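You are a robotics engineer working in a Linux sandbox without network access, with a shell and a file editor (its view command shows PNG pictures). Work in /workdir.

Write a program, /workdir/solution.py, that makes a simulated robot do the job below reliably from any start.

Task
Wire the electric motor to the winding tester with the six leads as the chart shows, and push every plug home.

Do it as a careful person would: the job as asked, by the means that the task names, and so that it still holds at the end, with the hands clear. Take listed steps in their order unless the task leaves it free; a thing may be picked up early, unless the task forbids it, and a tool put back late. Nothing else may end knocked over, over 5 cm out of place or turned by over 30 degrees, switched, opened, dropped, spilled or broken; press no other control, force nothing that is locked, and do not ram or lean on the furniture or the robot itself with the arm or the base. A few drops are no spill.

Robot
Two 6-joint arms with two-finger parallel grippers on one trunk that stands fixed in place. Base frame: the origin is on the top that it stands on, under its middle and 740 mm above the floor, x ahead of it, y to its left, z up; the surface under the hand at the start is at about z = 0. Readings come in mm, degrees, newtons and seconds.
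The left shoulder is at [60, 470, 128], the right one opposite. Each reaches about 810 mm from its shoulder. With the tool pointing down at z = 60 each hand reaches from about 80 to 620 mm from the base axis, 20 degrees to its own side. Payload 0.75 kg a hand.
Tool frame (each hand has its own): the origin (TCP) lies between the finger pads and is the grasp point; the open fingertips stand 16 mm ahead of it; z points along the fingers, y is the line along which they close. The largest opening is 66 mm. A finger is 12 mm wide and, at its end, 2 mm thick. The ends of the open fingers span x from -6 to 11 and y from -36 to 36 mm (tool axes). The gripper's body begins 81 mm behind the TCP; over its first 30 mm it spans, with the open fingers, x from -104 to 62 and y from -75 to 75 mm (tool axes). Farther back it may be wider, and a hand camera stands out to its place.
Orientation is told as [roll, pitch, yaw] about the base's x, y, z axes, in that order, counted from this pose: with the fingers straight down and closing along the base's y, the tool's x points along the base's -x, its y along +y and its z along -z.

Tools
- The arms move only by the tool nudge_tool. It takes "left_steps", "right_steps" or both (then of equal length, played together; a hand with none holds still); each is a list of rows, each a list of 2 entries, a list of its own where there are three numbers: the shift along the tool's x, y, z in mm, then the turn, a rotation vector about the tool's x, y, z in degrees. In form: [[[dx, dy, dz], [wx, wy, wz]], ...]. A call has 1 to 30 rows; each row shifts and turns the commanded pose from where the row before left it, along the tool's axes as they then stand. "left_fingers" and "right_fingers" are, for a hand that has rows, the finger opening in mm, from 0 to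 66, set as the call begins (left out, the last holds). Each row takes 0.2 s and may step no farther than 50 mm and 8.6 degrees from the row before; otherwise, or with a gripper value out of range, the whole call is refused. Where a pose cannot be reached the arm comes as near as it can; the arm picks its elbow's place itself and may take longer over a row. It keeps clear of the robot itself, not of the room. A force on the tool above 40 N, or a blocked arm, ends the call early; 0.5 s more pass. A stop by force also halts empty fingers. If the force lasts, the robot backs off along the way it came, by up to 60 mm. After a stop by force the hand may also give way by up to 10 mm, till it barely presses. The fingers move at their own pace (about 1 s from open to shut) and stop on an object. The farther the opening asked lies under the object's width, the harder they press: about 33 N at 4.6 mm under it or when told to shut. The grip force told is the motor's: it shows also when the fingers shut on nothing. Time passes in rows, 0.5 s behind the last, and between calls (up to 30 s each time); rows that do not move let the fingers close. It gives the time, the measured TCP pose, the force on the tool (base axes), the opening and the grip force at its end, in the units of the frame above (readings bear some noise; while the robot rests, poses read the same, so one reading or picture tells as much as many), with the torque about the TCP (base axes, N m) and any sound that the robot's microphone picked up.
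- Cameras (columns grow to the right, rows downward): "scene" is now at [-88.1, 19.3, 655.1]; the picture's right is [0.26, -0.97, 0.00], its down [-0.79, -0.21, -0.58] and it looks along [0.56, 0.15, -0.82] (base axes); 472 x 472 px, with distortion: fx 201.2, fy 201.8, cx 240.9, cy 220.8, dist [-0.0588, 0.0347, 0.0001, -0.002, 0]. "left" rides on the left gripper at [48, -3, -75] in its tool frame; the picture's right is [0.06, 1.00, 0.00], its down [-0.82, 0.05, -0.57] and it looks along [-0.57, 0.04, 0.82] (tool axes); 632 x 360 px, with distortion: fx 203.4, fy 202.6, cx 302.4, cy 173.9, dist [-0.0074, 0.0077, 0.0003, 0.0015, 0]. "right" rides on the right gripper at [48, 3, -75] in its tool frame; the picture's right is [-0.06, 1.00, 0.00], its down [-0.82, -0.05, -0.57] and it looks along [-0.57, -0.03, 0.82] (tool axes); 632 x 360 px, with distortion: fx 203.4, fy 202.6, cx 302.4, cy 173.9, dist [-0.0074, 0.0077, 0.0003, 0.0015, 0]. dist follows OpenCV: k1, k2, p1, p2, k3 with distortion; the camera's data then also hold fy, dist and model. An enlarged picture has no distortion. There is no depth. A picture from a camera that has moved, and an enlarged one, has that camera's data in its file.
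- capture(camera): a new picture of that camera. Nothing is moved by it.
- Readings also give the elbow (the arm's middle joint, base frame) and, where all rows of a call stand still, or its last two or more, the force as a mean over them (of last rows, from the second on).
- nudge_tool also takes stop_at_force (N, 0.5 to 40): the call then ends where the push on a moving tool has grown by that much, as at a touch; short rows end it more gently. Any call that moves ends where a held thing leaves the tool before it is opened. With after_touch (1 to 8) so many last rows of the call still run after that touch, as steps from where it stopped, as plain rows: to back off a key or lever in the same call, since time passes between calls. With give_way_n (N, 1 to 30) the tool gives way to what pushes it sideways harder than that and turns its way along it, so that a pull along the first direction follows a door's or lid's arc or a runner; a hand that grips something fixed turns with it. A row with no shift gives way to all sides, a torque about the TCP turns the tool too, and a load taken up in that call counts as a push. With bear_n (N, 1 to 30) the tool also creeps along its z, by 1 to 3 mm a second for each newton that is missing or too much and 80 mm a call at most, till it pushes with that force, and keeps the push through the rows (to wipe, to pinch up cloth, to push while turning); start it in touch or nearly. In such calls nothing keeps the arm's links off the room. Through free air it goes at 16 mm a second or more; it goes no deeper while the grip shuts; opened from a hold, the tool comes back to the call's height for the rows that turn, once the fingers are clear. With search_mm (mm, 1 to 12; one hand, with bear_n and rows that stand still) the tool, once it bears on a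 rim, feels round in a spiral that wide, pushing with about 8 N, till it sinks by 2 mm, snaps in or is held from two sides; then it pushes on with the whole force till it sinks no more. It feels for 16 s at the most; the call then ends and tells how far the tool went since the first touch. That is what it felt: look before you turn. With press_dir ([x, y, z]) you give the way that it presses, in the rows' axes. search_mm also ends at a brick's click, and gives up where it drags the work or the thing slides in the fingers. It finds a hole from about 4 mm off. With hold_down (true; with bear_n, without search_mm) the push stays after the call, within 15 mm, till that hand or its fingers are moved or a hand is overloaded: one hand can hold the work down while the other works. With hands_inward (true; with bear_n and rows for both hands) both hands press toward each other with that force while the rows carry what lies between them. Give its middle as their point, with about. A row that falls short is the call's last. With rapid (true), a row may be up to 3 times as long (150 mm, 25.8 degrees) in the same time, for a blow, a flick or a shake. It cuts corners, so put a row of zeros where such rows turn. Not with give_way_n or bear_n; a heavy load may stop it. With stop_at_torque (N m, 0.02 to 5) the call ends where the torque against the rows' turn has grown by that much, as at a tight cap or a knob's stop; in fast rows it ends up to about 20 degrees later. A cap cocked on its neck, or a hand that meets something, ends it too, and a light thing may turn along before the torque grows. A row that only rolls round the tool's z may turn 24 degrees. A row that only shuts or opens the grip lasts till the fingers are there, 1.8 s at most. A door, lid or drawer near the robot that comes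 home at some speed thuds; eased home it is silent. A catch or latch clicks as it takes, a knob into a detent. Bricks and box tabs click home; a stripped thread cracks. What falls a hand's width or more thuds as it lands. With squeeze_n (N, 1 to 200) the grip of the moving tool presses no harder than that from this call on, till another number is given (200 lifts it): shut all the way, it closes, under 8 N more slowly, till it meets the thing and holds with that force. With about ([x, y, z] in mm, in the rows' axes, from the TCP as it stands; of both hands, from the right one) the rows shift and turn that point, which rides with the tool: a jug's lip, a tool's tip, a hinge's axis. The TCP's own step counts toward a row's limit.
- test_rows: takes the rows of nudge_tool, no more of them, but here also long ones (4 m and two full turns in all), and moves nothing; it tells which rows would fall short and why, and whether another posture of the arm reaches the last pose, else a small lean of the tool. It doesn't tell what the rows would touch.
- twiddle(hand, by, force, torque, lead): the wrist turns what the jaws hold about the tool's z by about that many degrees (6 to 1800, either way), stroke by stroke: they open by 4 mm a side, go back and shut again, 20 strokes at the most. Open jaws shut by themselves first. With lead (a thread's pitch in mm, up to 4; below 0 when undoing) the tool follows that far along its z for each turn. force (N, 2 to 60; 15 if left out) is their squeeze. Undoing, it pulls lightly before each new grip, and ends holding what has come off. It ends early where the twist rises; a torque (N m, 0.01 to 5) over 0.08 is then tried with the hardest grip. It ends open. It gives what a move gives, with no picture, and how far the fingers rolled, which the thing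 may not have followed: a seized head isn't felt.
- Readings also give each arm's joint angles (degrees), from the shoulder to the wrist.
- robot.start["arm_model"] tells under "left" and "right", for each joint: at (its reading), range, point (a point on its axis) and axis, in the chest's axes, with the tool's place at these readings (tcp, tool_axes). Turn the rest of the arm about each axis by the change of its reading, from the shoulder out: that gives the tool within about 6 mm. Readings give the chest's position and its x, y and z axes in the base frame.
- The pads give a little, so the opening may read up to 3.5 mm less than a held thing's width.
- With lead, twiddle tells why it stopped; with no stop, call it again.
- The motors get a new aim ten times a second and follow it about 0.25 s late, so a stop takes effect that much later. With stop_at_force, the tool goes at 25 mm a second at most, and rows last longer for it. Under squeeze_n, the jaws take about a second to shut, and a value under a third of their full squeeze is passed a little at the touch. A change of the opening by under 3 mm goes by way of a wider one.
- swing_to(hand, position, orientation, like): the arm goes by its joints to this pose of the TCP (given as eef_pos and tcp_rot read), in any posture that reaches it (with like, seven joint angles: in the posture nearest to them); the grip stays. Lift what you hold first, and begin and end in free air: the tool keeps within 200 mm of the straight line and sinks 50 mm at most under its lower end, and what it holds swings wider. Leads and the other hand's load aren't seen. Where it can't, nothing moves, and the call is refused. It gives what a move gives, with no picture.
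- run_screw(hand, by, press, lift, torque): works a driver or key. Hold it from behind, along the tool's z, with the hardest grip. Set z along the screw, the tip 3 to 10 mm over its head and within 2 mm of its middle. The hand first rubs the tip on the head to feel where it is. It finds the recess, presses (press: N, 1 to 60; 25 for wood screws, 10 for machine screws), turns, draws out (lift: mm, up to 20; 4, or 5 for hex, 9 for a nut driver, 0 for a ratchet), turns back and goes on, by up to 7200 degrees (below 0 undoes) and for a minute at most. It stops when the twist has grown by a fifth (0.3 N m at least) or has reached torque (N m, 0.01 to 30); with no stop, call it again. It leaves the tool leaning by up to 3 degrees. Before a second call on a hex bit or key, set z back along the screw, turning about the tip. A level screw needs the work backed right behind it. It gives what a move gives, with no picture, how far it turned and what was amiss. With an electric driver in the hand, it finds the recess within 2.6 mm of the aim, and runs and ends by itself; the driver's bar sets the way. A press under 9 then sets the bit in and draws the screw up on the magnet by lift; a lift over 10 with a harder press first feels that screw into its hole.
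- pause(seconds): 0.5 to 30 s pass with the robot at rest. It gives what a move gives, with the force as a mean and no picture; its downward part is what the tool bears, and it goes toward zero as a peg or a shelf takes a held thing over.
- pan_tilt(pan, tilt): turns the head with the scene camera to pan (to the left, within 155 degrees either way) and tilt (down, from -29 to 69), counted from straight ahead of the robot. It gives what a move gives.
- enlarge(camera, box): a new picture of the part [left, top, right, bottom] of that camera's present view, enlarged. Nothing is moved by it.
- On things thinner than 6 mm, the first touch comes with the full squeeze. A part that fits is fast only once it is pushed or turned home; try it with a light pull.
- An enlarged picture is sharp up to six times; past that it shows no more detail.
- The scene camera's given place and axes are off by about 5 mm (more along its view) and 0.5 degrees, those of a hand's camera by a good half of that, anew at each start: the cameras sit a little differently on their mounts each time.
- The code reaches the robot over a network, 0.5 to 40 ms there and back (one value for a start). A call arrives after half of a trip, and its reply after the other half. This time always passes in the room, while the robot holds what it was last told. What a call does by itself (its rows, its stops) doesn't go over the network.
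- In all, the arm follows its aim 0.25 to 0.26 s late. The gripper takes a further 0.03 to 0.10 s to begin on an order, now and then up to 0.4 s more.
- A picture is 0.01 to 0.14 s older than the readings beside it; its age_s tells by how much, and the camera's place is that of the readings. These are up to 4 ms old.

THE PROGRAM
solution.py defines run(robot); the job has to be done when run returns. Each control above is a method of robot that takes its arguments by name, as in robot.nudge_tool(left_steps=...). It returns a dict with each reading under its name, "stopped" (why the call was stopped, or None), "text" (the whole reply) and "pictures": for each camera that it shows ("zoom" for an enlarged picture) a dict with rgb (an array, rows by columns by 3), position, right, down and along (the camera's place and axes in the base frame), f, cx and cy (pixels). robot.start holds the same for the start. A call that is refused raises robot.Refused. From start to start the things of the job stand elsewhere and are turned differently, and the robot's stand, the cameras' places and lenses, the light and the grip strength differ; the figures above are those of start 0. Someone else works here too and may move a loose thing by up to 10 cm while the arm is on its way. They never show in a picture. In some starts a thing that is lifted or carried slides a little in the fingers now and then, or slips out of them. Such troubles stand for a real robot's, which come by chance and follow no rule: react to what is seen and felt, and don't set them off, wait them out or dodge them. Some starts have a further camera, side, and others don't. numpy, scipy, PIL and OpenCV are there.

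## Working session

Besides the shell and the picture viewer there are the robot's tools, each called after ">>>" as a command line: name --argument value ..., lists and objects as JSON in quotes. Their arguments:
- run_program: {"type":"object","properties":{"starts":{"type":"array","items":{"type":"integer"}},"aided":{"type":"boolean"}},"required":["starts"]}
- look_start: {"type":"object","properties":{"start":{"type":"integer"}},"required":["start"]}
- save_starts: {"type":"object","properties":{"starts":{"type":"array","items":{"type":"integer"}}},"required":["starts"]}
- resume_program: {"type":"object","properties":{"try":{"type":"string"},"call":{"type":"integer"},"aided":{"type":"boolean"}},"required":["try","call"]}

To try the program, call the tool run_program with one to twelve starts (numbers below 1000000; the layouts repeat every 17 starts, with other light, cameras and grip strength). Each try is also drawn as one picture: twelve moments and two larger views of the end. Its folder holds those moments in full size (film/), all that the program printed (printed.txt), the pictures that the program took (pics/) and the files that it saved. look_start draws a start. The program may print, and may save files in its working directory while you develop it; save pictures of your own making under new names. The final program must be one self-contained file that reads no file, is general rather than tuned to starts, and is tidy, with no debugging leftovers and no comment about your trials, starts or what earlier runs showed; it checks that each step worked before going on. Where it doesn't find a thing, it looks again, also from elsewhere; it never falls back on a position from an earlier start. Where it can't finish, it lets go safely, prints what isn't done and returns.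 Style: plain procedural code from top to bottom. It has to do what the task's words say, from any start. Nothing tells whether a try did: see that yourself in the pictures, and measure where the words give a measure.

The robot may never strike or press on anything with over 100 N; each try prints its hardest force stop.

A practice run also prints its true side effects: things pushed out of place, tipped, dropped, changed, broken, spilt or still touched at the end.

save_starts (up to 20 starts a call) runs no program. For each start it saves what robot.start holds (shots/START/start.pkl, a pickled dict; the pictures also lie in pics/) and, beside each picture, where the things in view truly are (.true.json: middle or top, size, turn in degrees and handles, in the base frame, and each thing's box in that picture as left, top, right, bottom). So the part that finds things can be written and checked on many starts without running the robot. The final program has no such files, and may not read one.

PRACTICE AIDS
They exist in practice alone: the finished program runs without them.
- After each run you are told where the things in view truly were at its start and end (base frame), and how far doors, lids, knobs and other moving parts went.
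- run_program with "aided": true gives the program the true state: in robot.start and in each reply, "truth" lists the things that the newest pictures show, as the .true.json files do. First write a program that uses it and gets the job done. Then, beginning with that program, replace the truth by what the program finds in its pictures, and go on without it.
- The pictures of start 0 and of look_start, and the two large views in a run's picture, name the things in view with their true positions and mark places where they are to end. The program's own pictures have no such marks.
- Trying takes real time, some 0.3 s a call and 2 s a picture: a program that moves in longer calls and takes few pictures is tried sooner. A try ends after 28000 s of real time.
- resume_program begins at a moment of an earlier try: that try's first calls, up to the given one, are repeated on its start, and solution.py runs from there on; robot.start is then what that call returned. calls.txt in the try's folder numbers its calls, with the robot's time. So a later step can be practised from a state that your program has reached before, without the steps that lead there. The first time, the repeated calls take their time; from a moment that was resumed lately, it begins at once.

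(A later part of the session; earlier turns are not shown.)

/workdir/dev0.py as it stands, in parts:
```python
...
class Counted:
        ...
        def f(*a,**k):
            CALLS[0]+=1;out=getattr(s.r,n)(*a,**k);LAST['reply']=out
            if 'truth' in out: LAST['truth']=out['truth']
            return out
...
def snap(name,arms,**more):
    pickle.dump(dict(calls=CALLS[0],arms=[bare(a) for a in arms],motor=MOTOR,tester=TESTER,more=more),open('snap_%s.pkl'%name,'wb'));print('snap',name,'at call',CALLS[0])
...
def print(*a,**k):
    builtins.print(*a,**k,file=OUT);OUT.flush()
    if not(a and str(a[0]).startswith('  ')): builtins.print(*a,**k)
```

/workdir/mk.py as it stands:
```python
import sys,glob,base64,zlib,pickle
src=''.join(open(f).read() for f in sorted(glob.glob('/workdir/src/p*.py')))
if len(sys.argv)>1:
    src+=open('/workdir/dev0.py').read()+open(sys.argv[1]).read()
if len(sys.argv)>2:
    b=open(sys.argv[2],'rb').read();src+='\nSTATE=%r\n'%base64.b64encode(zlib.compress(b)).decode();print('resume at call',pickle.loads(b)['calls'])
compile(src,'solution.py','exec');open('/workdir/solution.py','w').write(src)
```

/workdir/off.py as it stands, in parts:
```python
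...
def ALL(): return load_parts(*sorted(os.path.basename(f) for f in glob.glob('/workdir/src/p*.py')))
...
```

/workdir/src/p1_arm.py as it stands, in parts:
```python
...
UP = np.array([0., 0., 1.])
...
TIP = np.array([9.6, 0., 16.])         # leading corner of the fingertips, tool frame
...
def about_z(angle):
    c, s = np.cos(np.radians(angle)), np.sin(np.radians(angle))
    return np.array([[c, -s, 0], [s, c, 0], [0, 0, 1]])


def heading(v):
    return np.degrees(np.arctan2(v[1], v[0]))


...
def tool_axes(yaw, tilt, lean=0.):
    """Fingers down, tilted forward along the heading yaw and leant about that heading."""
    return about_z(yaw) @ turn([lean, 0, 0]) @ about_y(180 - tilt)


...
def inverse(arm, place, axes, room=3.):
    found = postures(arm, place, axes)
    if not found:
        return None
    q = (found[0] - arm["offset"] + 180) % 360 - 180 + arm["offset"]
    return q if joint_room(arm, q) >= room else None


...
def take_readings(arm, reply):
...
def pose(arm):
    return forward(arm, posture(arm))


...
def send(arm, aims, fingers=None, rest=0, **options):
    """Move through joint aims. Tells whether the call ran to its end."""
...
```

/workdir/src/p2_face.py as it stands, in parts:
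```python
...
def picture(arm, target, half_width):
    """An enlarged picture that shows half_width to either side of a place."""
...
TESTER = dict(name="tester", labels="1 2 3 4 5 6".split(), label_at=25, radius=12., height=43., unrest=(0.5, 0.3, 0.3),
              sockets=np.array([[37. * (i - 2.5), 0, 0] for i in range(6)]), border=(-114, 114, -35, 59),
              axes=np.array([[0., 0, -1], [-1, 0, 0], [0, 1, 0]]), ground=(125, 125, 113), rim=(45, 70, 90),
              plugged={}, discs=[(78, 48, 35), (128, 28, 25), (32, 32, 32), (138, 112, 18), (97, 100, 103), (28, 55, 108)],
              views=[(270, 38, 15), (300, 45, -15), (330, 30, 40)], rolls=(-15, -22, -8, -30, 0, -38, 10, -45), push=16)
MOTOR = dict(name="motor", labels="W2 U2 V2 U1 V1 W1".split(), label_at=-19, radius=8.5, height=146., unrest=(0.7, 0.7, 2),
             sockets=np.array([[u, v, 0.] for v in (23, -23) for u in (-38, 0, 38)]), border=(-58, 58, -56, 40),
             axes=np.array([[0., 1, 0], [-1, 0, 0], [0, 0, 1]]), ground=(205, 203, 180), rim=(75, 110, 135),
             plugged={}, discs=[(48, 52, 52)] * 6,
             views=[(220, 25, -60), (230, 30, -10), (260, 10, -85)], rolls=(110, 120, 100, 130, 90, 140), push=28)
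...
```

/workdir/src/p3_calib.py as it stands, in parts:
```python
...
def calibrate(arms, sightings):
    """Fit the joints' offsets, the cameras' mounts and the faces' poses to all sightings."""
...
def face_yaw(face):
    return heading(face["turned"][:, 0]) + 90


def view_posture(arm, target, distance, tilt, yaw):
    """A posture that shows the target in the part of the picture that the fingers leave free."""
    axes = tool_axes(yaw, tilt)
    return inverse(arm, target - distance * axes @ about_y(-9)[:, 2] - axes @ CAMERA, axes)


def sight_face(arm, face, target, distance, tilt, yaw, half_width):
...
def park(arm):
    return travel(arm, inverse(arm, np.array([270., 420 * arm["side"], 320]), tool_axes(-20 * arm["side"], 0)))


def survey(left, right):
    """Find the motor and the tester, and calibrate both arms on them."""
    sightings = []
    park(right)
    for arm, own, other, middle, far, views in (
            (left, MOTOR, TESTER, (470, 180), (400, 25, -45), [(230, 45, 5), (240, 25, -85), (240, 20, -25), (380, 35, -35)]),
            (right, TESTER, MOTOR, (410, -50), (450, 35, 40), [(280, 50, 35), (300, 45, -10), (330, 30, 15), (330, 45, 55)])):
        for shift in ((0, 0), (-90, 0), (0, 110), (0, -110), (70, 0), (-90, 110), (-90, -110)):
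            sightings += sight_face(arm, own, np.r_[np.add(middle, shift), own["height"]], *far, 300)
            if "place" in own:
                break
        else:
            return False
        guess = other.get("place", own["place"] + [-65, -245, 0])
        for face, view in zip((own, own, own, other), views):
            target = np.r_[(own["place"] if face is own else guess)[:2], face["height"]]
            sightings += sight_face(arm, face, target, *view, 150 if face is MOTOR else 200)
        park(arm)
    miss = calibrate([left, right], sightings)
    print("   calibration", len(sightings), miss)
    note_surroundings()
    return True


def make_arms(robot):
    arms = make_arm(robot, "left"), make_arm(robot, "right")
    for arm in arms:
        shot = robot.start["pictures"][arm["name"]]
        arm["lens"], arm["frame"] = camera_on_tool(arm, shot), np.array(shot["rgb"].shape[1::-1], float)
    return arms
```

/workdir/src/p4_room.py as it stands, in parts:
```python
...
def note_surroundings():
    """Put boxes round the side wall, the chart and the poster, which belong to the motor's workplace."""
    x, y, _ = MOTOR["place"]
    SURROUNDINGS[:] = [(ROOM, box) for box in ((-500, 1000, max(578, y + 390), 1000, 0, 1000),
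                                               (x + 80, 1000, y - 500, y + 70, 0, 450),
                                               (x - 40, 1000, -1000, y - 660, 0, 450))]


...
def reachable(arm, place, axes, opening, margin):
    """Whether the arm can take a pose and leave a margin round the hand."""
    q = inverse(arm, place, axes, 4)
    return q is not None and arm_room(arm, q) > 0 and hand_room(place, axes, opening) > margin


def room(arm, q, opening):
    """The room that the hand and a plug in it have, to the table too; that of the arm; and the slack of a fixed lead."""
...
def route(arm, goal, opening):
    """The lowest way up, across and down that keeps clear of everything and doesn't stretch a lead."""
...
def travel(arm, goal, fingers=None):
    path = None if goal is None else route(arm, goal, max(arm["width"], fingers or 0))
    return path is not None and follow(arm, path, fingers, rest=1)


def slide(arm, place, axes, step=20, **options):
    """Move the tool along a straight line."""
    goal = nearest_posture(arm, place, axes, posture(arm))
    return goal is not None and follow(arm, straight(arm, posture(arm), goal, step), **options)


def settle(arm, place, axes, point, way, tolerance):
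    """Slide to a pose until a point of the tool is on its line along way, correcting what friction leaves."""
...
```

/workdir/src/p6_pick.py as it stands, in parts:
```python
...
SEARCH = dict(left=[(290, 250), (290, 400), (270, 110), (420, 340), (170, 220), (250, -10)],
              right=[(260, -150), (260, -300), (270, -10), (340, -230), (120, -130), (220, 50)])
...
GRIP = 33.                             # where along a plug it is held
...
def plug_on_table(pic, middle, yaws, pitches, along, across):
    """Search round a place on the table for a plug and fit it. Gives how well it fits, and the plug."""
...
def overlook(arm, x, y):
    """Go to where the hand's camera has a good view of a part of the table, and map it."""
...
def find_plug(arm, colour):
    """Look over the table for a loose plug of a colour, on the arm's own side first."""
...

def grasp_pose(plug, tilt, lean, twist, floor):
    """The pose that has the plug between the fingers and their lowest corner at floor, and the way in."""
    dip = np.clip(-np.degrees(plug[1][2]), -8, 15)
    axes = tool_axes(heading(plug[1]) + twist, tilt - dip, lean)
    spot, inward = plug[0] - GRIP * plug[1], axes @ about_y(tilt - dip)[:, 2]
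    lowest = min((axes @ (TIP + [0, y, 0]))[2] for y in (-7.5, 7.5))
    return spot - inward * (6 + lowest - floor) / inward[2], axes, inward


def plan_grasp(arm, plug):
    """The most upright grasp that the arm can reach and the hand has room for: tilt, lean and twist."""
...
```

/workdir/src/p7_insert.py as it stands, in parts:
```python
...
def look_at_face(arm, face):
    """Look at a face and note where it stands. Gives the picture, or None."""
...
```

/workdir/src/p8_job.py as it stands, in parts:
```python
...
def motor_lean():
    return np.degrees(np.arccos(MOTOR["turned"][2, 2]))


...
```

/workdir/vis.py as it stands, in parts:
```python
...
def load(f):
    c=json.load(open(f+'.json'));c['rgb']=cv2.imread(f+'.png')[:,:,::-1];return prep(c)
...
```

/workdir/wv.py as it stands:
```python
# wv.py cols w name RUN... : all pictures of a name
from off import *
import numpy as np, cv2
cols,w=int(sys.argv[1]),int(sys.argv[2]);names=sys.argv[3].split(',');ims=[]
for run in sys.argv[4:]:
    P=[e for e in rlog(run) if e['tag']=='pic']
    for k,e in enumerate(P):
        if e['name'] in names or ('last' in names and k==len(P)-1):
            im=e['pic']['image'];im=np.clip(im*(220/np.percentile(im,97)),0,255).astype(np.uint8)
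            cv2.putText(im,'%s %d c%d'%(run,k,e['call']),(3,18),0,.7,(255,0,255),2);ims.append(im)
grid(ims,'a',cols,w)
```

```bash
cd /workdir && python - <<'E'
import pickle
d=pickle.load(open('shots/0/start.pkl','rb'))
print(d['arm_model']['left']['range'])
E
cat > e19.py <<'E'
def tail_of(plug): return plug[0]-(57+GRIP)*plug[1]*[1,1,0],-plug[1]*[1,1,0]
def take_tail(arm,plug):
    grasp=plan_grasp(arm,tail_of(plug));print('   grasp',grasp)
    if grasp is None: return False
    place,axes,inward=grasp_pose(tail_of(plug),*grasp,-1.5)
    if not travel(arm,inverse(arm,place-45*inward,axes),17): return False
    middle=(plug[0]-31*plug[1])*[1,1,0]+6*UP
    share,p2=plug_on_table(picture(arm,middle,55),middle,heading(plug[1])+np.array([0,-4,4]),(0,-6,6,12,18),8,8)
    if share>0.6: plug=p2
    place,axes,inward=grasp_pose(tail_of(plug),*grasp,-1.5)
    settle(arm,place-14*inward,axes,TIP,inward,0.8);slide(arm,place,axes,5,free=False)
    send(arm,[],0,rest=4);print('   closed',arm['width'])
    return slide(arm,place-20*inward,axes,15,rest=1) and arm['width']>2
def experiment(robot):
    L,R=make_arms(robot)
    survey(L,R);snap('survey',(L,R))
    p0,y0=MOTOR['place'].copy(),face_yaw(MOTOR)
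    print('lean %.2f'%motor_lean(),MOTOR['place'],y0)
    SEARCH['right'].insert(0,(330,-130))
    pr=find_plug(R,'yellow')
    if pr is None or not take_tail(R,pr): return print('no pick right')
    plug=find_plug(L,'yellow')
    if plug is None or not take_tail(L,plug): return print('no pick')
    snap('held',(L,R),plug=plug,pr=pr)
    M=about_z(y0)@MOTOR['axes'];foot=(p0+M@[-45,-65,0])*[1,1,0];u=M[:,0];corner=foot+90*u
    def at(c,phi,z=22):
        A=tool_axes(phi-180,22);return c+z*UP-A@[5,0,9],A
    D=lambda phi:about_z(phi)[:,0]
    lr=np.linalg.norm((pr[0]-57*pr[1]-corner)[:2]);PR=248+y0;PL=208+y0
    HR=corner+(lr-5)*D(PR);slide(R,*at(HR,PR),rest=2,free=False)
    tail=plug[0]-57*plug[1];ln=np.linalg.norm((tail-foot)[:2]);h0=heading(tail-foot);print('len',round(ln),round(lr),L['width'],R['width'])
    for phi in np.linspace(h0+15,PL,6):
        HL=foot+(ln-10-50*np.sin(np.radians(phi-90)/1.6)*0.7)*D(phi)
        slide(L,*at(HL,phi),rest=2,free=False);print('   arc',L['force'],L['width'])
    H={'left':HL,'right':HR};PH={'left':PL,'right':PR};GO={'left':PL+18,'right':PR};out=[]
    pull=lambda a:float(-a['force']@D(PH[a['name']]))
    for k in range(40):
        total=sum(np.linalg.norm(h-corner) for h in H.values())
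        if total>514+50: break
        for a in sorted((L,R),key=lambda a:pull(a)+(0 if a is L else 3)):
            n=a['name'];h=H[n]+10*D(GO[n])
            if reachable(a,*at(h,PH[n]),6,3): break
        else: print('unreach');break
        H[n]=h
        if not slide(a,*at(h,PH[n]),rest=2,free=False): break
        for b in(L,R): take_readings(b,LAST['reply'])
        out.append('%s%d:%d/%d'%(n[0],total,pull(L),pull(R)))
        if min(L['width'],R['width'])<2 or max(pull(L),pull(R))>30: break
    print('pull',*out,L['width'],R['width'])
    for a,c,phi in((L,foot+[-70,ln,0],90),(R,corner+[-100,-lr,0],270)):
        p,A=pose(a);slide(a,p+60*UP,A)
        p,A=at(c,phi,90);travel(a,inverse(a,p,A));slide(a,p-80*UP,A)
        send(a,[],20,rest=3);slide(a,p,A)
    park(R)
    look_at_face(L,MOTOR);print('lean %.2f'%motor_lean(),MOTOR['place']-p0,round(face_yaw(MOTOR)-y0,1))
    overlook(L,320,200)
E
python mk.py e19.py
```

```text
[[-175.0, 175.0], [-104.0, 70.0], [0.0, 0.0], [2.0, 178.0], [-175.0, 175.0], [-105.0, 126.0], [-175.0, 175.0]]
```

>>> run_program --starts '[2,10,13,9]'

```text
start 2: the program ran to its end; ended at 33 s after 20 calls; force stops 0; side effects: none; picture: runs/024_start2/film.png
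truly, at the start (base frame, mm): grey lead middle [193.0, 131.0, 2.0]; grey plug middle [179.0, 412.0, 6.0], turned -178.0 degrees; grey plug middle [208.0, -149.0, 6.0], turned -178.0 degrees; red lead middle [239.0, 149.0, 2.0]; red plug middle [239.0, 430.0, 6.0], turned 179.0 degrees; red plug middle [240.0, -132.0, 6.0], turned 179.0 degrees; brown lead middle [284.0, 59.0, 2.0]; brown plug middle [286.0, 340.0, 6.0], turned 178.0 degrees; brown plug middle [283.0, -222.0, 6.0], turned 178.0 degrees; blue lead middle [317.0, 197.0, 2.0]; blue plug middle [322.0, 478.0, 6.0], turned 178.0 degrees; blue plug middle [314.0, -84.0, 6.0], turned 178.0 degrees; black lead middle [331.0, 75.0, 2.0]; black plug middle [344.0, 356.0, 6.0], turned 176.0 degrees; black plug middle [318.0, -206.0, 6.0], turned 176.0 degrees; yellow lead middle [433.0, 171.0, 3.0]
truly, at the end (base frame, mm): grey lead middle [193.0, 131.0, 2.0]; grey plug middle [179.0, 412.0, 6.0], turned -178.0 degrees; grey plug middle [208.0, -149.0, 6.0], turned -178.0 degrees; red lead middle [239.0, 149.0, 2.0]; red plug middle [239.0, 430.0, 6.0], turned 179.0 degrees; red plug middle [240.0, -132.0, 6.0], turned 179.0 degrees; brown lead middle [284.0, 59.0, 2.0]; brown plug middle [286.0, 340.0, 6.0], turned 178.0 degrees; brown plug middle [283.0, -222.0, 6.0], turned 178.0 degrees; blue lead middle [317.0, 197.0, 2.0]; blue plug middle [322.0, 478.0, 6.0], turned 178.0 degrees; blue plug middle [314.0, -84.0, 6.0], turned 178.0 degrees; black lead middle [331.0, 75.0, 2.0]; black plug middle [344.0, 356.0, 6.0], turned 176.0 degrees; black plug middle [318.0, -206.0, 6.0], turned 176.0 degrees; yellow lead middle [433.0, 171.0, 3.0]
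snap survey at call 17
lean 2.00 [471.22 240.75 147.59] -0.8218414409655139
no pick right

start 10: the program ran to its end; ended at 48 s after 26 calls; force stops 0; side effects: none; picture: runs/024_start10/film.png
truly, at the start (base frame, mm): grey lead middle [210.0, 33.0, 2.0]; grey plug middle [198.0, 314.0, 6.0], turned -178.0 degrees; grey plug middle [223.0, -248.0, 6.0], turned -178.0 degrees; red lead middle [176.0, -2.0, 3.0]; red plug middle [246.0, 268.0, 6.0], turned 170.0 degrees; red plug middle [149.0, -277.0, 6.0], turned -178.0 degrees; brown lead middle [270.0, 8.0, 2.0]; brown plug middle [285.0, 289.0, 6.0], turned 176.0 degrees; brown plug middle [257.0, -272.0, 6.0], turned 176.0 degrees; blue lead middle [311.0, 76.0, 2.0]; blue plug middle [319.0, 356.0, 6.0], turned 179.0 degrees; blue plug middle [291.0, -204.0, 6.0], turned 173.0 degrees; black lead middle [334.0, -34.0, 2.0]; black plug middle [336.0, 245.0, 6.0], turned -174.0 degrees; black plug middle [315.0, -313.0, 6.0], turned 176.0 degrees; yellow lead middle [464.0, 143.0, 2.0]
truly, at the end (base frame, mm): grey lead middle [210.0, 33.0, 2.0]; grey plug middle [198.0, 314.0, 6.0], turned -178.0 degrees; grey plug middle [223.0, -248.0, 6.0], turned -178.0 degrees; red lead middle [176.0, -2.0, 3.0]; red plug middle [246.0, 268.0, 6.0], turned 170.0 degrees; red plug middle [149.0, -277.0, 6.0], turned -178.0 degrees; brown lead middle [270.0, 8.0, 2.0]; brown plug middle [285.0, 289.0, 6.0], turned 176.0 degrees; brown plug middle [257.0, -272.0, 6.0], turned 176.0 degrees; blue lead middle [311.0, 76.0, 2.0]; blue plug middle [319.0, 356.0, 6.0], turned 179.0 degrees; blue plug middle [291.0, -204.0, 6.0], turned 173.0 degrees; black lead middle [334.0, -34.0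, 2.0]; black plug middle [336.0, 245.0, 6.0], turned -174.0 degrees; black plug middle [315.0, -313.0, 6.0], turned 176.0 degrees; yellow lead middle [464.0, 143.0, 2.0]
snap survey at call 23
lean 1.88 [515.7  172.98 147.15] -3.3522513503250906
no pick right

start 13: the program ran to its end; ended at 61 s after 34 calls; force stops 0; side effects: none; picture: runs/024_start13/film.png
truly, at the start (base frame, mm): grey lead middle [198.0, 2.0, 3.0]; grey plug middle [150.0, 267.0, 6.0], turned 173.0 degrees; grey plug middle [238.0, -262.0, 6.0], turned 163.0 degrees; red lead middle [196.0, 73.0, 2.0]; red plug middle [203.0, 354.0, 6.0], turned 178.0 degrees; red plug middle [189.0, -207.0, 6.0], turned 178.0 degrees; brown lead middle [280.0, 69.0, 2.0]; brown plug middle [282.0, 350.0, 6.0], turned 178.0 degrees; brown plug middle [279.0, -212.0, 6.0], turned 178.0 degrees; blue lead middle [316.0, 135.0, 2.0]; blue plug middle [311.0, 415.0, 6.0], turned -180.0 degrees; blue plug middle [322.0, -146.0, 6.0], turned -180.0 degrees; black lead middle [363.0, 4.0, 2.0]; black plug middle [405.0, 282.0, 6.0], turned 170.0 degrees; black plug middle [322.0, -274.0, 6.0], turned 170.0 degrees; yellow lead middle [443.0, 189.0, 2.0]
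truly, at the end (base frame, mm): grey lead middle [198.0, 2.0, 3.0]; grey plug middle [150.0, 267.0, 6.0], turned 173.0 degrees; grey plug middle [238.0, -262.0, 6.0], turned 163.0 degrees; red lead middle [196.0, 73.0, 2.0]; red plug middle [203.0, 354.0, 6.0], turned 178.0 degrees; red plug middle [189.0, -207.0, 6.0], turned 178.0 degrees; brown lead middle [280.0, 69.0, 2.0]; brown plug middle [282.0, 350.0, 6.0], turned 178.0 degrees; brown plug middle [279.0, -212.0, 6.0], turned 178.0 degrees; blue lead middle [316.0, 135.0, 2.0]; blue plug middle [311.0, 415.0, 6.0], turned -180.0 degrees; black lead middle [363.0, 4.0, 2.0]; black plug middle [405.0, 282.0, 6.0], turned 170.0 degrees; yellow lead middle [443.0, 189.0, 2.0]; yellow plug middle [494.0, 466.0, 6.0], turned 165.0 degrees; yellow plug middle [397.0, -88.0, 6.0], turned 169.0 degrees
snap survey at call 23
lean 1.83 [518.67 219.21 146.75] -0.0798866573769601
no pick right

start 9: the program ran to its end; ended at 148 s after 93 calls; force stops 0; side effects: none; picture: runs/024_start9/film.png
truly, at the start (base frame, mm): grey lead middle [180.0, 28.0, 2.0]; grey plug middle [124.0, 304.0, 6.0], turned -170.0 degrees; grey plug middle [236.0, -247.0, 6.0], turned -170.0 degrees; red lead middle [253.0, 154.0, 3.0]; red plug middle [272.0, 433.0, 6.0], turned 177.0 degrees; red plug middle [219.0, -122.0, 6.0], turned 178.0 degrees; brown lead middle [245.0, -2.0, 2.0]; brown plug middle [201.0, 272.0, 6.0], turned -177.0 degrees; brown plug middle [290.0, -278.0, 6.0], turned -175.0 degrees; blue lead middle [302.0, 139.0, 2.0]; blue plug middle [303.0, 420.0, 6.0], turned 179.0 degrees; blue plug middle [303.0, -142.0, 6.0], turned 179.0 degrees; black lead middle [392.0, 45.0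, 3.0]; black plug middle [354.0, 320.0, 6.0], turned -172.0 degrees; black plug middle [437.0, -229.0, 6.0], turned -168.0 degrees; yellow lead middle [415.0, 134.0, 3.0]
truly, at the end (base frame, mm): grey lead middle [180.0, 28.0, 2.0]; grey plug middle [124.0, 304.0, 6.0], turned -170.0 degrees; grey plug middle [236.0, -247.0, 6.0], turned -170.0 degrees; red lead middle [253.0, 154.0, 3.0]; red plug middle [272.0, 433.0, 6.0], turned 177.0 degrees; red plug middle [219.0, -122.0, 6.0], turned 178.0 degrees; brown lead middle [245.0, -2.0, 2.0]; brown plug middle [201.0, 272.0, 6.0], turned -177.0 degrees; brown plug middle [290.0, -278.0, 6.0], turned -175.0 degrees; blue lead middle [302.0, 139.0, 2.0]; blue plug middle [303.0, 420.0, 6.0], turned 179.0 degrees; blue plug middle [303.0, -142.0, 6.0], turned 179.0 degrees; black lead middle [357.0, 42.0, 3.0]; black plug middle [344.0, 319.0, 6.0], turned -180.0 degrees; black plug middle [430.0, -219.0, 6.0], turned -148.0 degrees; yellow lead middle [365.0, 120.0, 5.0]
snap survey at call 23
lean 1.76 [491.62 189.25 147.25] 1.6740769806364284
snap held at call 46
len 150 268 5.6 5.3
pull r365:0/5 l375:0/6 l379:0/4 l383:0/4 l389:1/3 l395:1/3 l401:1/3 l408:2/3 l415:2/4 l423:2/4 l431:2/3 l439:4/3 l447:4/3 l456:5/3 l464:5/3 l473:5/3 l482:7/1 r491:7/13 l501:8/11 l510:8/11 l519:8/11 l528:8/10 l537:11/10 l547:15/7 r556:3/5 5.9 5.3
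lean 0.25 [-7.26 -2.76 -1.7 ] 1.1
```

```bash
cd /workdir && for s in 2 10 13; do echo == $s; tail -22 runs/024_start$s/out.txt | grep -v '\[pic'; done; python wv.py 3 620 overlook,confirm_plug 024_start2 024_start10 024_start13
```

```text
== 2
   calibration 7 0.3681730750422082
snap survey at call 17
lean 2.00 [471.22 240.75 147.59] -0.8218414409655139
   candidate 0.43 [ 402.5 -103.5    6. ] 270.0
   on table 0.43 1.00 [ 403.1  -104.09    5.34] -91 -1
   on table 0.33 0.57 [403.17 -98.12   5.9 ] 90 2
   grasp (28, np.int64(-10), -24)
no pick right
== 10
   calibration 10 0.2236944983944623
snap survey at call 23
lean 1.88 [515.7  172.98 147.15] -3.3522513503250906
   candidate 0.46 [ 408.5 -129.5    6. ] 258.0
   on table 0.46 0.99 [ 408.61 -130.51    5.59] -101 0
   on table 0.34 0.60 [ 409.34 -124.62    7.83] 79 -5
   grasp (20, np.int64(-24), 0)
no pick right
== 13
   calibration 10 0.22314975266165213
snap survey at call 23
lean 1.83 [518.67 219.21 146.75] -0.0798866573769601
   candidate 0.49 [395.5 -85.5   6. ] 258.0
   on table 0.47 0.97 [395.06 -87.34   6.55] -100 2
   on table 0.36 0.59 [396.07 -81.49   6.46] 80 -3
   grasp (28, np.int64(-38), 0)
   on table 0.24 1.00 [392.61 -89.94   6.86] -101 2
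   closed 0.0
no pick right
```

View /workdir/v/a.png

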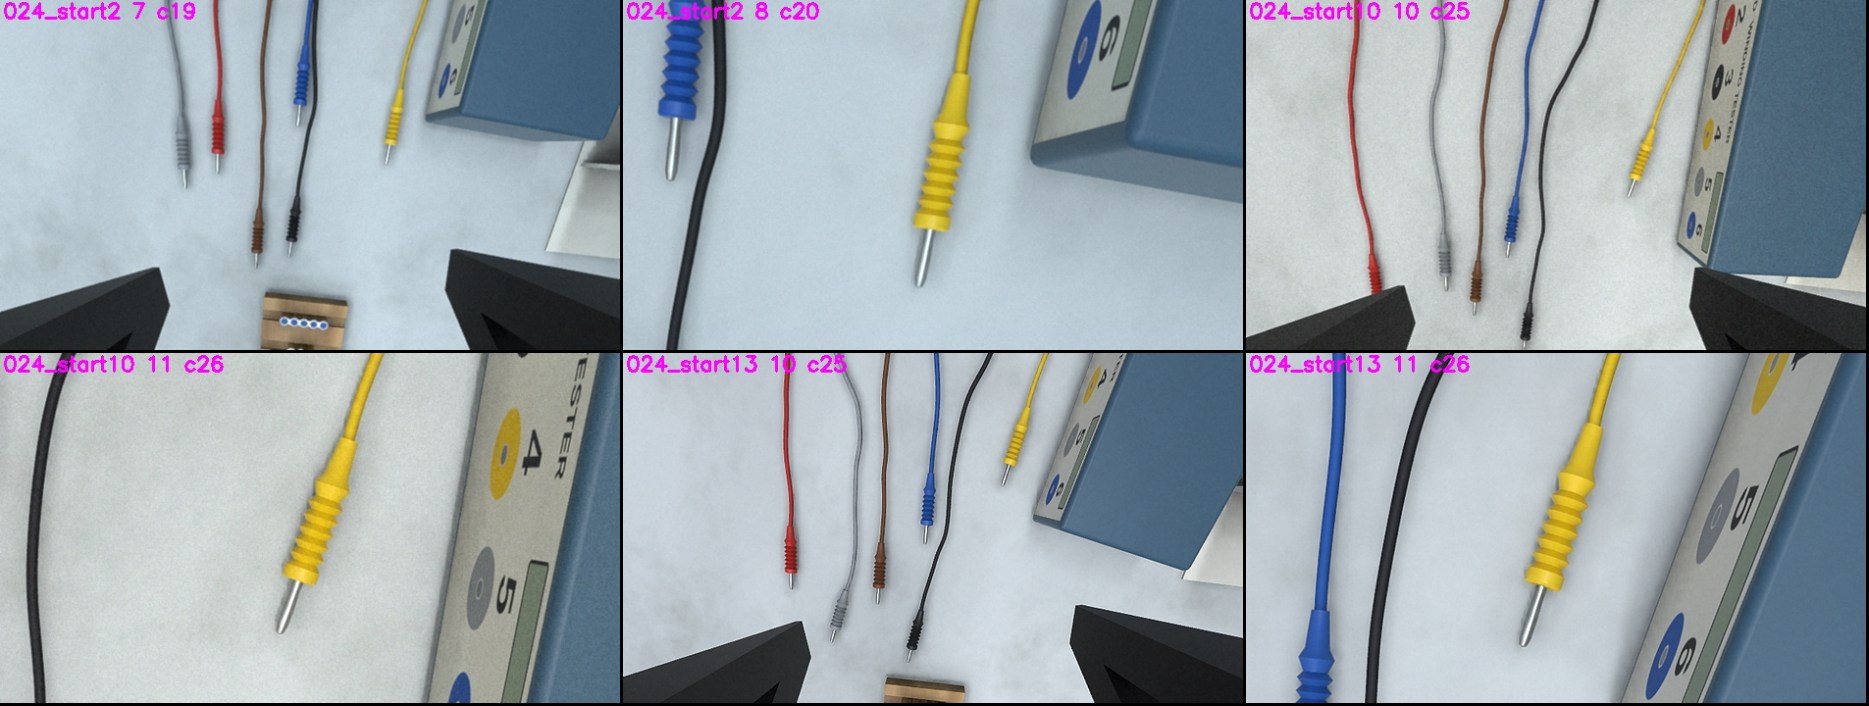

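```bash
cd /workdir && python - <<'E'
import re
p='src/p4_room.py';s=open(p).read()
s=s.replace('route(arm, goal, max(arm["width"], fingers or 0))','route(arm, goal, fingers or arm["width"])')
open(p,'w').write(s)
p='src/p6_pick.py';s=open(p).read()
s=s.replace('def grasp_pose(plug, tilt, lean, twist, floor):','def grasp_pose(plug, tilt, lean, twist, floor, half=7.5):').replace('for y in (-7.5, 7.5))','for y in (-half, half))')
open(p,'w').write(s)
s=open('e19.py').read()
s=s.replace('*grasp,-1.5)','*grasp,-2,3.5)').replace("axes),17)","axes),15)")
open('e19.py','w').write(s)
E
cat > t29.py <<'E'
from off import *
G=ALL();globals().update(G);G['print']=lambda *a,**k:0
np.set_printoptions(precision=0,suppress=True,linewidth=220)
C=pickle.load(open('cal.pkl','rb'))
class R: pass
V=[(230,45,5),(240,25,-85),(240,20,-25),(230,10,-70),(220,0,-90),(220,10,-60),(220,25,-45),(220,-10,60),(220,10,45),(220,30,30)]
print(V)
for s in (0,2,13,15,3,6):
    r=R();r.start=pickle.load(open(f'shots/{s}/start.pkl','rb'));L,Rr=make_arms(r)
    for f,n in((MOTOR,'motor'),(TESTER,'tester')): f['place'],f['turned']=C[s][n][:2];f['plugged']={}
    def rm(a,q): return 'xx' if q is None else '%d/%d'%tuple(room(a,q,66)[:2])
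    print(s,*[rm(L,view_posture(L,MOTOR['place'],*v)) for v in V],'|',*[rm(L,view_posture(L,TESTER['place'],*v)) for v in ((380,35,-35),(330,40,-25),(300,45,-45))],'|',*[rm(Rr,view_posture(Rr,MOTOR['place'],*v)) for v in ((330,45,55),(380,50,60))])
E
python t29.py; grep -B1 -A0 'sight' runs/024_start2/out.txt | head; head -20 runs/024_start2/calls.txt | cut -c1-150
```

```text
[(230, 45, 5), (240, 25, -85), (240, 20, -25), (230, 10, -70), (220, 0, -90), (220, 10, -60), (220, 25, -45), (220, -10, 60), (220, 10, 45), (220, 30, 30)]
0 100/16 129/64 135/63 133/99 xx 123/96 114/56 xx 123/136 109/96 | 204/6 170/41 114/4 | xx 203/313
2 104/6 130/62 135/56 133/91 xx 123/89 113/49 xx 124/122 112/89 | 177/8 164/41 98/8 | xx 206/332
13 101/43 131/79 135/81 xx xx 123/130 114/67 xx xx 109/132 | 191/46 177/82 116/40 | xx 203/321
15 101/13 131/58 135/46 132/89 124/134 123/88 113/34 121/104 123/127 109/102 | 174/56 161/98 98/41 | 180/328 208/337
3 103/94 132/110 137/121 xx xx xx 116/93 xx xx xx | 186/125 167/162 109/103 | 182/329 203/328
6 102/46 132/72 137/70 134/117 xx 124/114 115/52 121/136 124/180 111/138 | 190/69 167/112 110/50 | 181/324 202/326
1 1.6 s nudge_tool
2 3.9 s nudge_tool
3 4.0 s enlarge
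4 7.1 s nudge_tool
5 7.1 s enlarge
6 10.7 s nudge_tool
7 10.7 s enlarge
8 13.8 s nudge_tool
9 15.9 s nudge_tool
10 16.0 s enlarge
11 18.9 s nudge_tool
12 18.9 s enlarge
13 22.1 s nudge_tool
14 22.2 s enlarge
15 24.8 s nudge_tool
16 24.8 s enlarge
17 29.1 s nudge_tool
18 33.2 s nudge_tool
19 33.2 s enlarge
20 33.4 s enlarge
```

```bash
cd /workdir && python - <<'E'
p='src/p3_calib.py';s=open(p).read()
a=s.index('def survey(');b=s.index('def make_arms')
s=s[:a]+'''# For each arm: where its face is first sought and from which view, then views of that face and of the other one.
SURVEY = dict(left=((470, 180), (400, 25, -45), [(230, 45, 5), (240, 25, -85), (240, 20, -25), (220, 30, 30), (220, 10, -60)],
                    [(380, 35, -35), (330, 40, -25), (400, 30, -15)]),
              right=((410, -50), (450, 35, 40), [(280, 50, 35), (300, 45, -10), (330, 30, 15), (300, 40, 55)],
                     [(330, 45, 55), (380, 50, 60), (420, 45, 50)]))


def survey(left, right):
    """Find the motor and the tester, and calibrate both arms on them."""
    sightings = []
    park(right)
    for arm, own, other in ((left, MOTOR, TESTER), (right, TESTER, MOTOR)):
        middle, far, own_views, other_views = SURVEY[arm["name"]]
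        for shift in ((0, 0), (-90, 0), (0, 110), (0, -110), (70, 0), (-90, 110), (-90, -110)):
            found = sight_face(arm, own, np.r_[np.add(middle, shift), own["height"]], *far, 300)
            if found:
                break
        else:
            return False
        for face, views, wanted in ((own, own_views, 4), (other, other_views, 5)):
            for view in views:
                if len(found) < wanted:
                    target = np.r_[face.get("place", own["place"] + [-65, -245, 0])[:2], face["height"]]
                    found += sight_face(arm, face, target, *view, 150 if face is MOTOR else 200)
        sightings += found
        park(arm)
    miss = calibrate([left, right], sightings)
    print("   calibration", len(sightings), miss)
    note_surroundings()
    return True


'''+s[b:]
open(p,'w').write(s)
E
python mk.py e19.py
```

```text
(no output)
```

>>> run_program --starts '[2,10,13]'

```text
start 2: the program ran to its end; ended at 146 s after 91 calls; force stops 0; side effects: none; picture: runs/025_start2/film.png
truly, at the start (base frame, mm): grey lead middle [193.0, 131.0, 2.0]; grey plug middle [179.0, 412.0, 6.0], turned -178.0 degrees; grey plug middle [208.0, -149.0, 6.0], turned -178.0 degrees; red lead middle [239.0, 149.0, 2.0]; red plug middle [239.0, 430.0, 6.0], turned 179.0 degrees; red plug middle [240.0, -132.0, 6.0], turned 179.0 degrees; brown lead middle [284.0, 59.0, 2.0]; brown plug middle [286.0, 340.0, 6.0], turned 178.0 degrees; brown plug middle [283.0, -222.0, 6.0], turned 178.0 degrees; blue lead middle [317.0, 197.0, 2.0]; blue plug middle [322.0, 478.0, 6.0], turned 178.0 degrees; blue plug middle [314.0, -84.0, 6.0], turned 178.0 degrees; black lead middle [331.0, 75.0, 2.0]; black plug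 middle [344.0, 356.0, 6.0], turned 176.0 degrees; black plug middle [318.0, -206.0, 6.0], turned 176.0 degrees; yellow lead middle [433.0, 171.0, 3.0]
truly, at the end (base frame, mm): grey lead middle [193.0, 131.0, 2.0]; grey plug middle [179.0, 412.0, 6.0], turned -178.0 degrees; grey plug middle [208.0, -149.0, 6.0], turned -178.0 degrees; red lead middle [239.0, 149.0, 2.0]; red plug middle [239.0, 430.0, 6.0], turned 179.0 degrees; red plug middle [240.0, -132.0, 6.0], turned 178.0 degrees; brown lead middle [284.0, 59.0, 2.0]; brown plug middle [286.0, 340.0, 6.0], turned 178.0 degrees; brown plug middle [283.0, -222.0, 6.0], turned 178.0 degrees; blue lead middle [313.0, 197.0, 4.0]; blue plug middle [317.0, 479.0, 6.0], turned -1.0 degrees; blue plug middle [316.0, -84.0, 6.0], turned -175.0 degrees; black lead middle [329.0, 72.0, 2.0]; black plug middle [357.0, 350.0, 6.0], turned 164.0 degrees; black plug middle [318.0, -209.0, 6.0], turned 176.0 degrees; yellow lead middle [286.0, 149.0, 11.0]
snap survey at call 23
lean 2.51 [479.68 266.52 147.93] 1.330939259783861
snap held at call 44
len 114 298 5.9 5.6
pull l377:0/0 l377:1/0 l379:3/0 r382:3/7 l392:6/6 l396:8/6 l401:10/5 r407:7/9 l417:10/6 r423:5/13 l433:9/8 l440:11/5 r447:9/14 l457:14/14 l464:15/9 r472:12/19 l482:15/14 l490:15/12 r499:11/15 l509:14/11 l517:15/5 r526:12/16 l536:14/9 r545:12/15 l555:15/10 5.9 5.3
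lean 0.23 [-58.21  -8.47  -2.  ] -0.4

start 10: the program ran to its end; ended at 150 s after 93 calls; force stops 0; side effects: none; picture: runs/025_start10/film.png
truly, at the start (base frame, mm): grey lead middle [210.0, 33.0, 2.0]; grey plug middle [198.0, 314.0, 6.0], turned -178.0 degrees; grey plug middle [223.0, -248.0, 6.0], turned -178.0 degrees; red lead middle [176.0, -2.0, 3.0]; red plug middle [246.0, 268.0, 6.0], turned 170.0 degrees; red plug middle [149.0, -277.0, 6.0], turned -178.0 degrees; brown lead middle [270.0, 8.0, 2.0]; brown plug middle [285.0, 289.0, 6.0], turned 176.0 degrees; brown plug middle [257.0, -272.0, 6.0], turned 176.0 degrees; blue lead middle [311.0, 76.0, 2.0]; blue plug middle [319.0, 356.0, 6.0], turned 179.0 degrees; blue plug middle [291.0, -204.0, 6.0], turned 173.0 degrees; black lead middle [334.0, -34.0, 2.0]; black plug middle [336.0, 245.0, 6.0], turned -174.0 degrees; black plug middle [315.0, -313.0, 6.0], turned 176.0 degrees; yellow lead middle [464.0, 143.0, 2.0]
truly, at the end (base frame, mm): grey lead middle [210.0, 33.0, 2.0]; grey plug middle [198.0, 314.0, 6.0], turned -178.0 degrees; grey plug middle [223.0, -248.0, 6.0], turned -178.0 degrees; red lead middle [176.0, -2.0, 3.0]; red plug middle [246.0, 268.0, 6.0], turned 170.0 degrees; red plug middle [149.0, -277.0, 6.0], turned -178.0 degrees; brown lead middle [270.0, 8.0, 2.0]; brown plug middle [285.0, 289.0, 6.0], turned 176.0 degrees; brown plug middle [257.0, -272.0, 6.0], turned 176.0 degrees; blue lead middle [311.0, 76.0, 2.0]; blue plug middle [319.0, 356.0, 6.0], turned 179.0 degrees; blue plug middle [291.0, -204.0, 6.0], turned 173.0 degrees; black lead middle [334.0, -34.0, 2.0]; black plug middle [336.0, 245.0, 6.0], turned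 -174.0 degrees; black plug middle [315.0, -313.0, 6.0], turned 176.0 degrees; yellow lead middle [368.0, 137.0, 3.0]
snap survey at call 23
lean 1.82 [515.77 173.02 147.05] -3.3534829614537074
snap held at call 46
len 180 239 5.5 5.9
pull r357:1/6 l367:5/6 l373:5/6 l379:6/6 l385:6/5 l392:7/6 l399:6/6 l407:6/5 l415:6/6 l423:6/6 l431:7/5 l439:7/6 l448:7/5 l456:7/5 l465:8/4 r474:7/16 l484:8/15 l493:9/14 l502:10/14 l511:11/11 l520:14/10 r530:11/14 l540:12/12 l549:14/6 r558:13/13 5.5 5.9
lean 0.14 [-6.3  -1.62 -1.78] 1.0

start 13: the program ran to its end; ended at 157 s after 101 calls; force stops 0; side effects: none; picture: runs/025_start13/film.png
truly, at the start (base frame, mm): grey lead middle [198.0, 2.0, 3.0]; grey plug middle [150.0, 267.0, 6.0], turned 173.0 degrees; grey plug middle [238.0, -262.0, 6.0], turned 163.0 degrees; red lead middle [196.0, 73.0, 2.0]; red plug middle [203.0, 354.0, 6.0], turned 178.0 degrees; red plug middle [189.0, -207.0, 6.0], turned 178.0 degrees; brown lead middle [280.0, 69.0, 2.0]; brown plug middle [282.0, 350.0, 6.0], turned 178.0 degrees; brown plug middle [279.0, -212.0, 6.0], turned 178.0 degrees; blue lead middle [316.0, 135.0, 2.0]; blue plug middle [311.0, 415.0, 6.0], turned -180.0 degrees; blue plug middle [322.0, -146.0, 6.0], turned -180.0 degrees; black lead middle [363.0, 4.0, 2.0]; black plug middle [405.0, 282.0, 6.0], turned 170.0 degrees; black plug middle [322.0, -274.0, 6.0], turned 170.0 degrees; yellow lead middle [443.0, 189.0, 2.0]
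truly, at the end (base frame, mm): grey lead middle [198.0, 2.0, 3.0]; grey plug middle [150.0, 267.0, 6.0], turned 173.0 degrees; grey plug middle [238.0, -262.0, 6.0], turned 163.0 degrees; red lead middle [196.0, 73.0, 2.0]; red plug middle [203.0, 354.0, 6.0], turned 178.0 degrees; red plug middle [189.0, -207.0, 6.0], turned 178.0 degrees; brown lead middle [280.0, 69.0, 2.0]; brown plug middle [282.0, 350.0, 6.0], turned 178.0 degrees; brown plug middle [279.0, -212.0, 6.0], turned 178.0 degrees; blue lead middle [315.0, 135.0, 2.0]; blue plug middle [311.0, 416.0, 6.0], turned -179.0 degrees; blue plug middle [322.0, -146.0, 6.0], turned -180.0 degrees; black lead middle [396.0, -47.0, 2.0]; black plug middle [340.0, 153.0, 6.0], turned -141.0 degrees; black plug middle [318.0, -297.0, 6.0], turned 174.0 degrees; yellow lead middle [387.0, 167.0, 5.0]
snap survey at call 23
lean 1.81 [518.2  219.04 146.78] -0.09116406239148489
snap held at call 54
len 178 240 5.8 5.5
pull l357:1/-2 l362:1/-2 l368:3/-1 l375:3/-1 l382:4/-1 l389:4/-1 l396:4/-1 l404:5/-1 l412:5/-2 l420:5/-2 l429:5/0 l437:4/-1 l446:5/-1 l454:5/0 l463:4/-1 l472:2/0 l481:3/-1 l490:2/0 l500:3/0 l509:2/-1 l518:1/-1 l527:2/-1 l537:1/0 l546:3/-1 l556:2/0 5.7 5.5
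lean 0.22 [-4.17  0.43 -1.71] 0.0
```

```bash
cd /workdir; grep -v '\[pic' runs/025_start13/out.txt | sed -n 4,32p; python wv.py 3 620 overlook 025_start2 025_start10 025_start13
```

```text
   candidate 0.48 [395.5 -84.5   6. ] 258.0
   on table 0.46 0.95 [395.37 -85.9    6.65] -100 3
   on table 0.36 0.59 [396.13 -80.22   8.34] 80 -4
   grasp (28, np.int64(-38), 0)
   on table 0.25 1.00 [392.8  -89.95   7.04] -101 1
   closed 5.7
   candidate 0.40 [495.5 464.5   6. ] 78.0
   on table 0.42 0.98 [494.97 464.03   7.65] 78 -1
   on table 0.32 0.59 [494.02 458.71   5.92] -102 -2
   grasp (28, 0, 0)
   on table 0.25 1.00 [496.02 465.47   6.06] 78 1
   closed 5.8
snap held at call 54
len 178 240 5.8 5.5
   arc [ 4.4  0.6 -2. ] 5.8
   arc [ 4.9  0.7 -0.9] 5.8
   arc [ 4.4  0.2 -1.1] 5.8
   arc [-2.9  2.7 -0.5] 5.7
   arc [-1.5  3.2  0. ] 5.7
   arc [-2.2  3.7 -0.6] 5.7
pull l357:1/-2 l362:1/-2 l368:3/-1 l375:3/-1 l382:4/-1 l389:4/-1 l396:4/-1 l404:5/-1 l412:5/-2 l420:5/-2 l429:5/0 l437:4/-1 l446:5/-1 l454:5/0 l463:4/-1 l472:2/0 l481:3/-1 l490:2/0 l500:3/0 l509:2/-1 l518:1/-1 l527:2/-1 l537:1/0 l546:3/-1 l556:2/0 5.7 5.5
   face 1.00 of 0.90 [-4.17  0.43 -1.71] [-0.21 -1.61  0.02]
lean 0.22 [-4.17  0.43 -1.71] 0.0
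```

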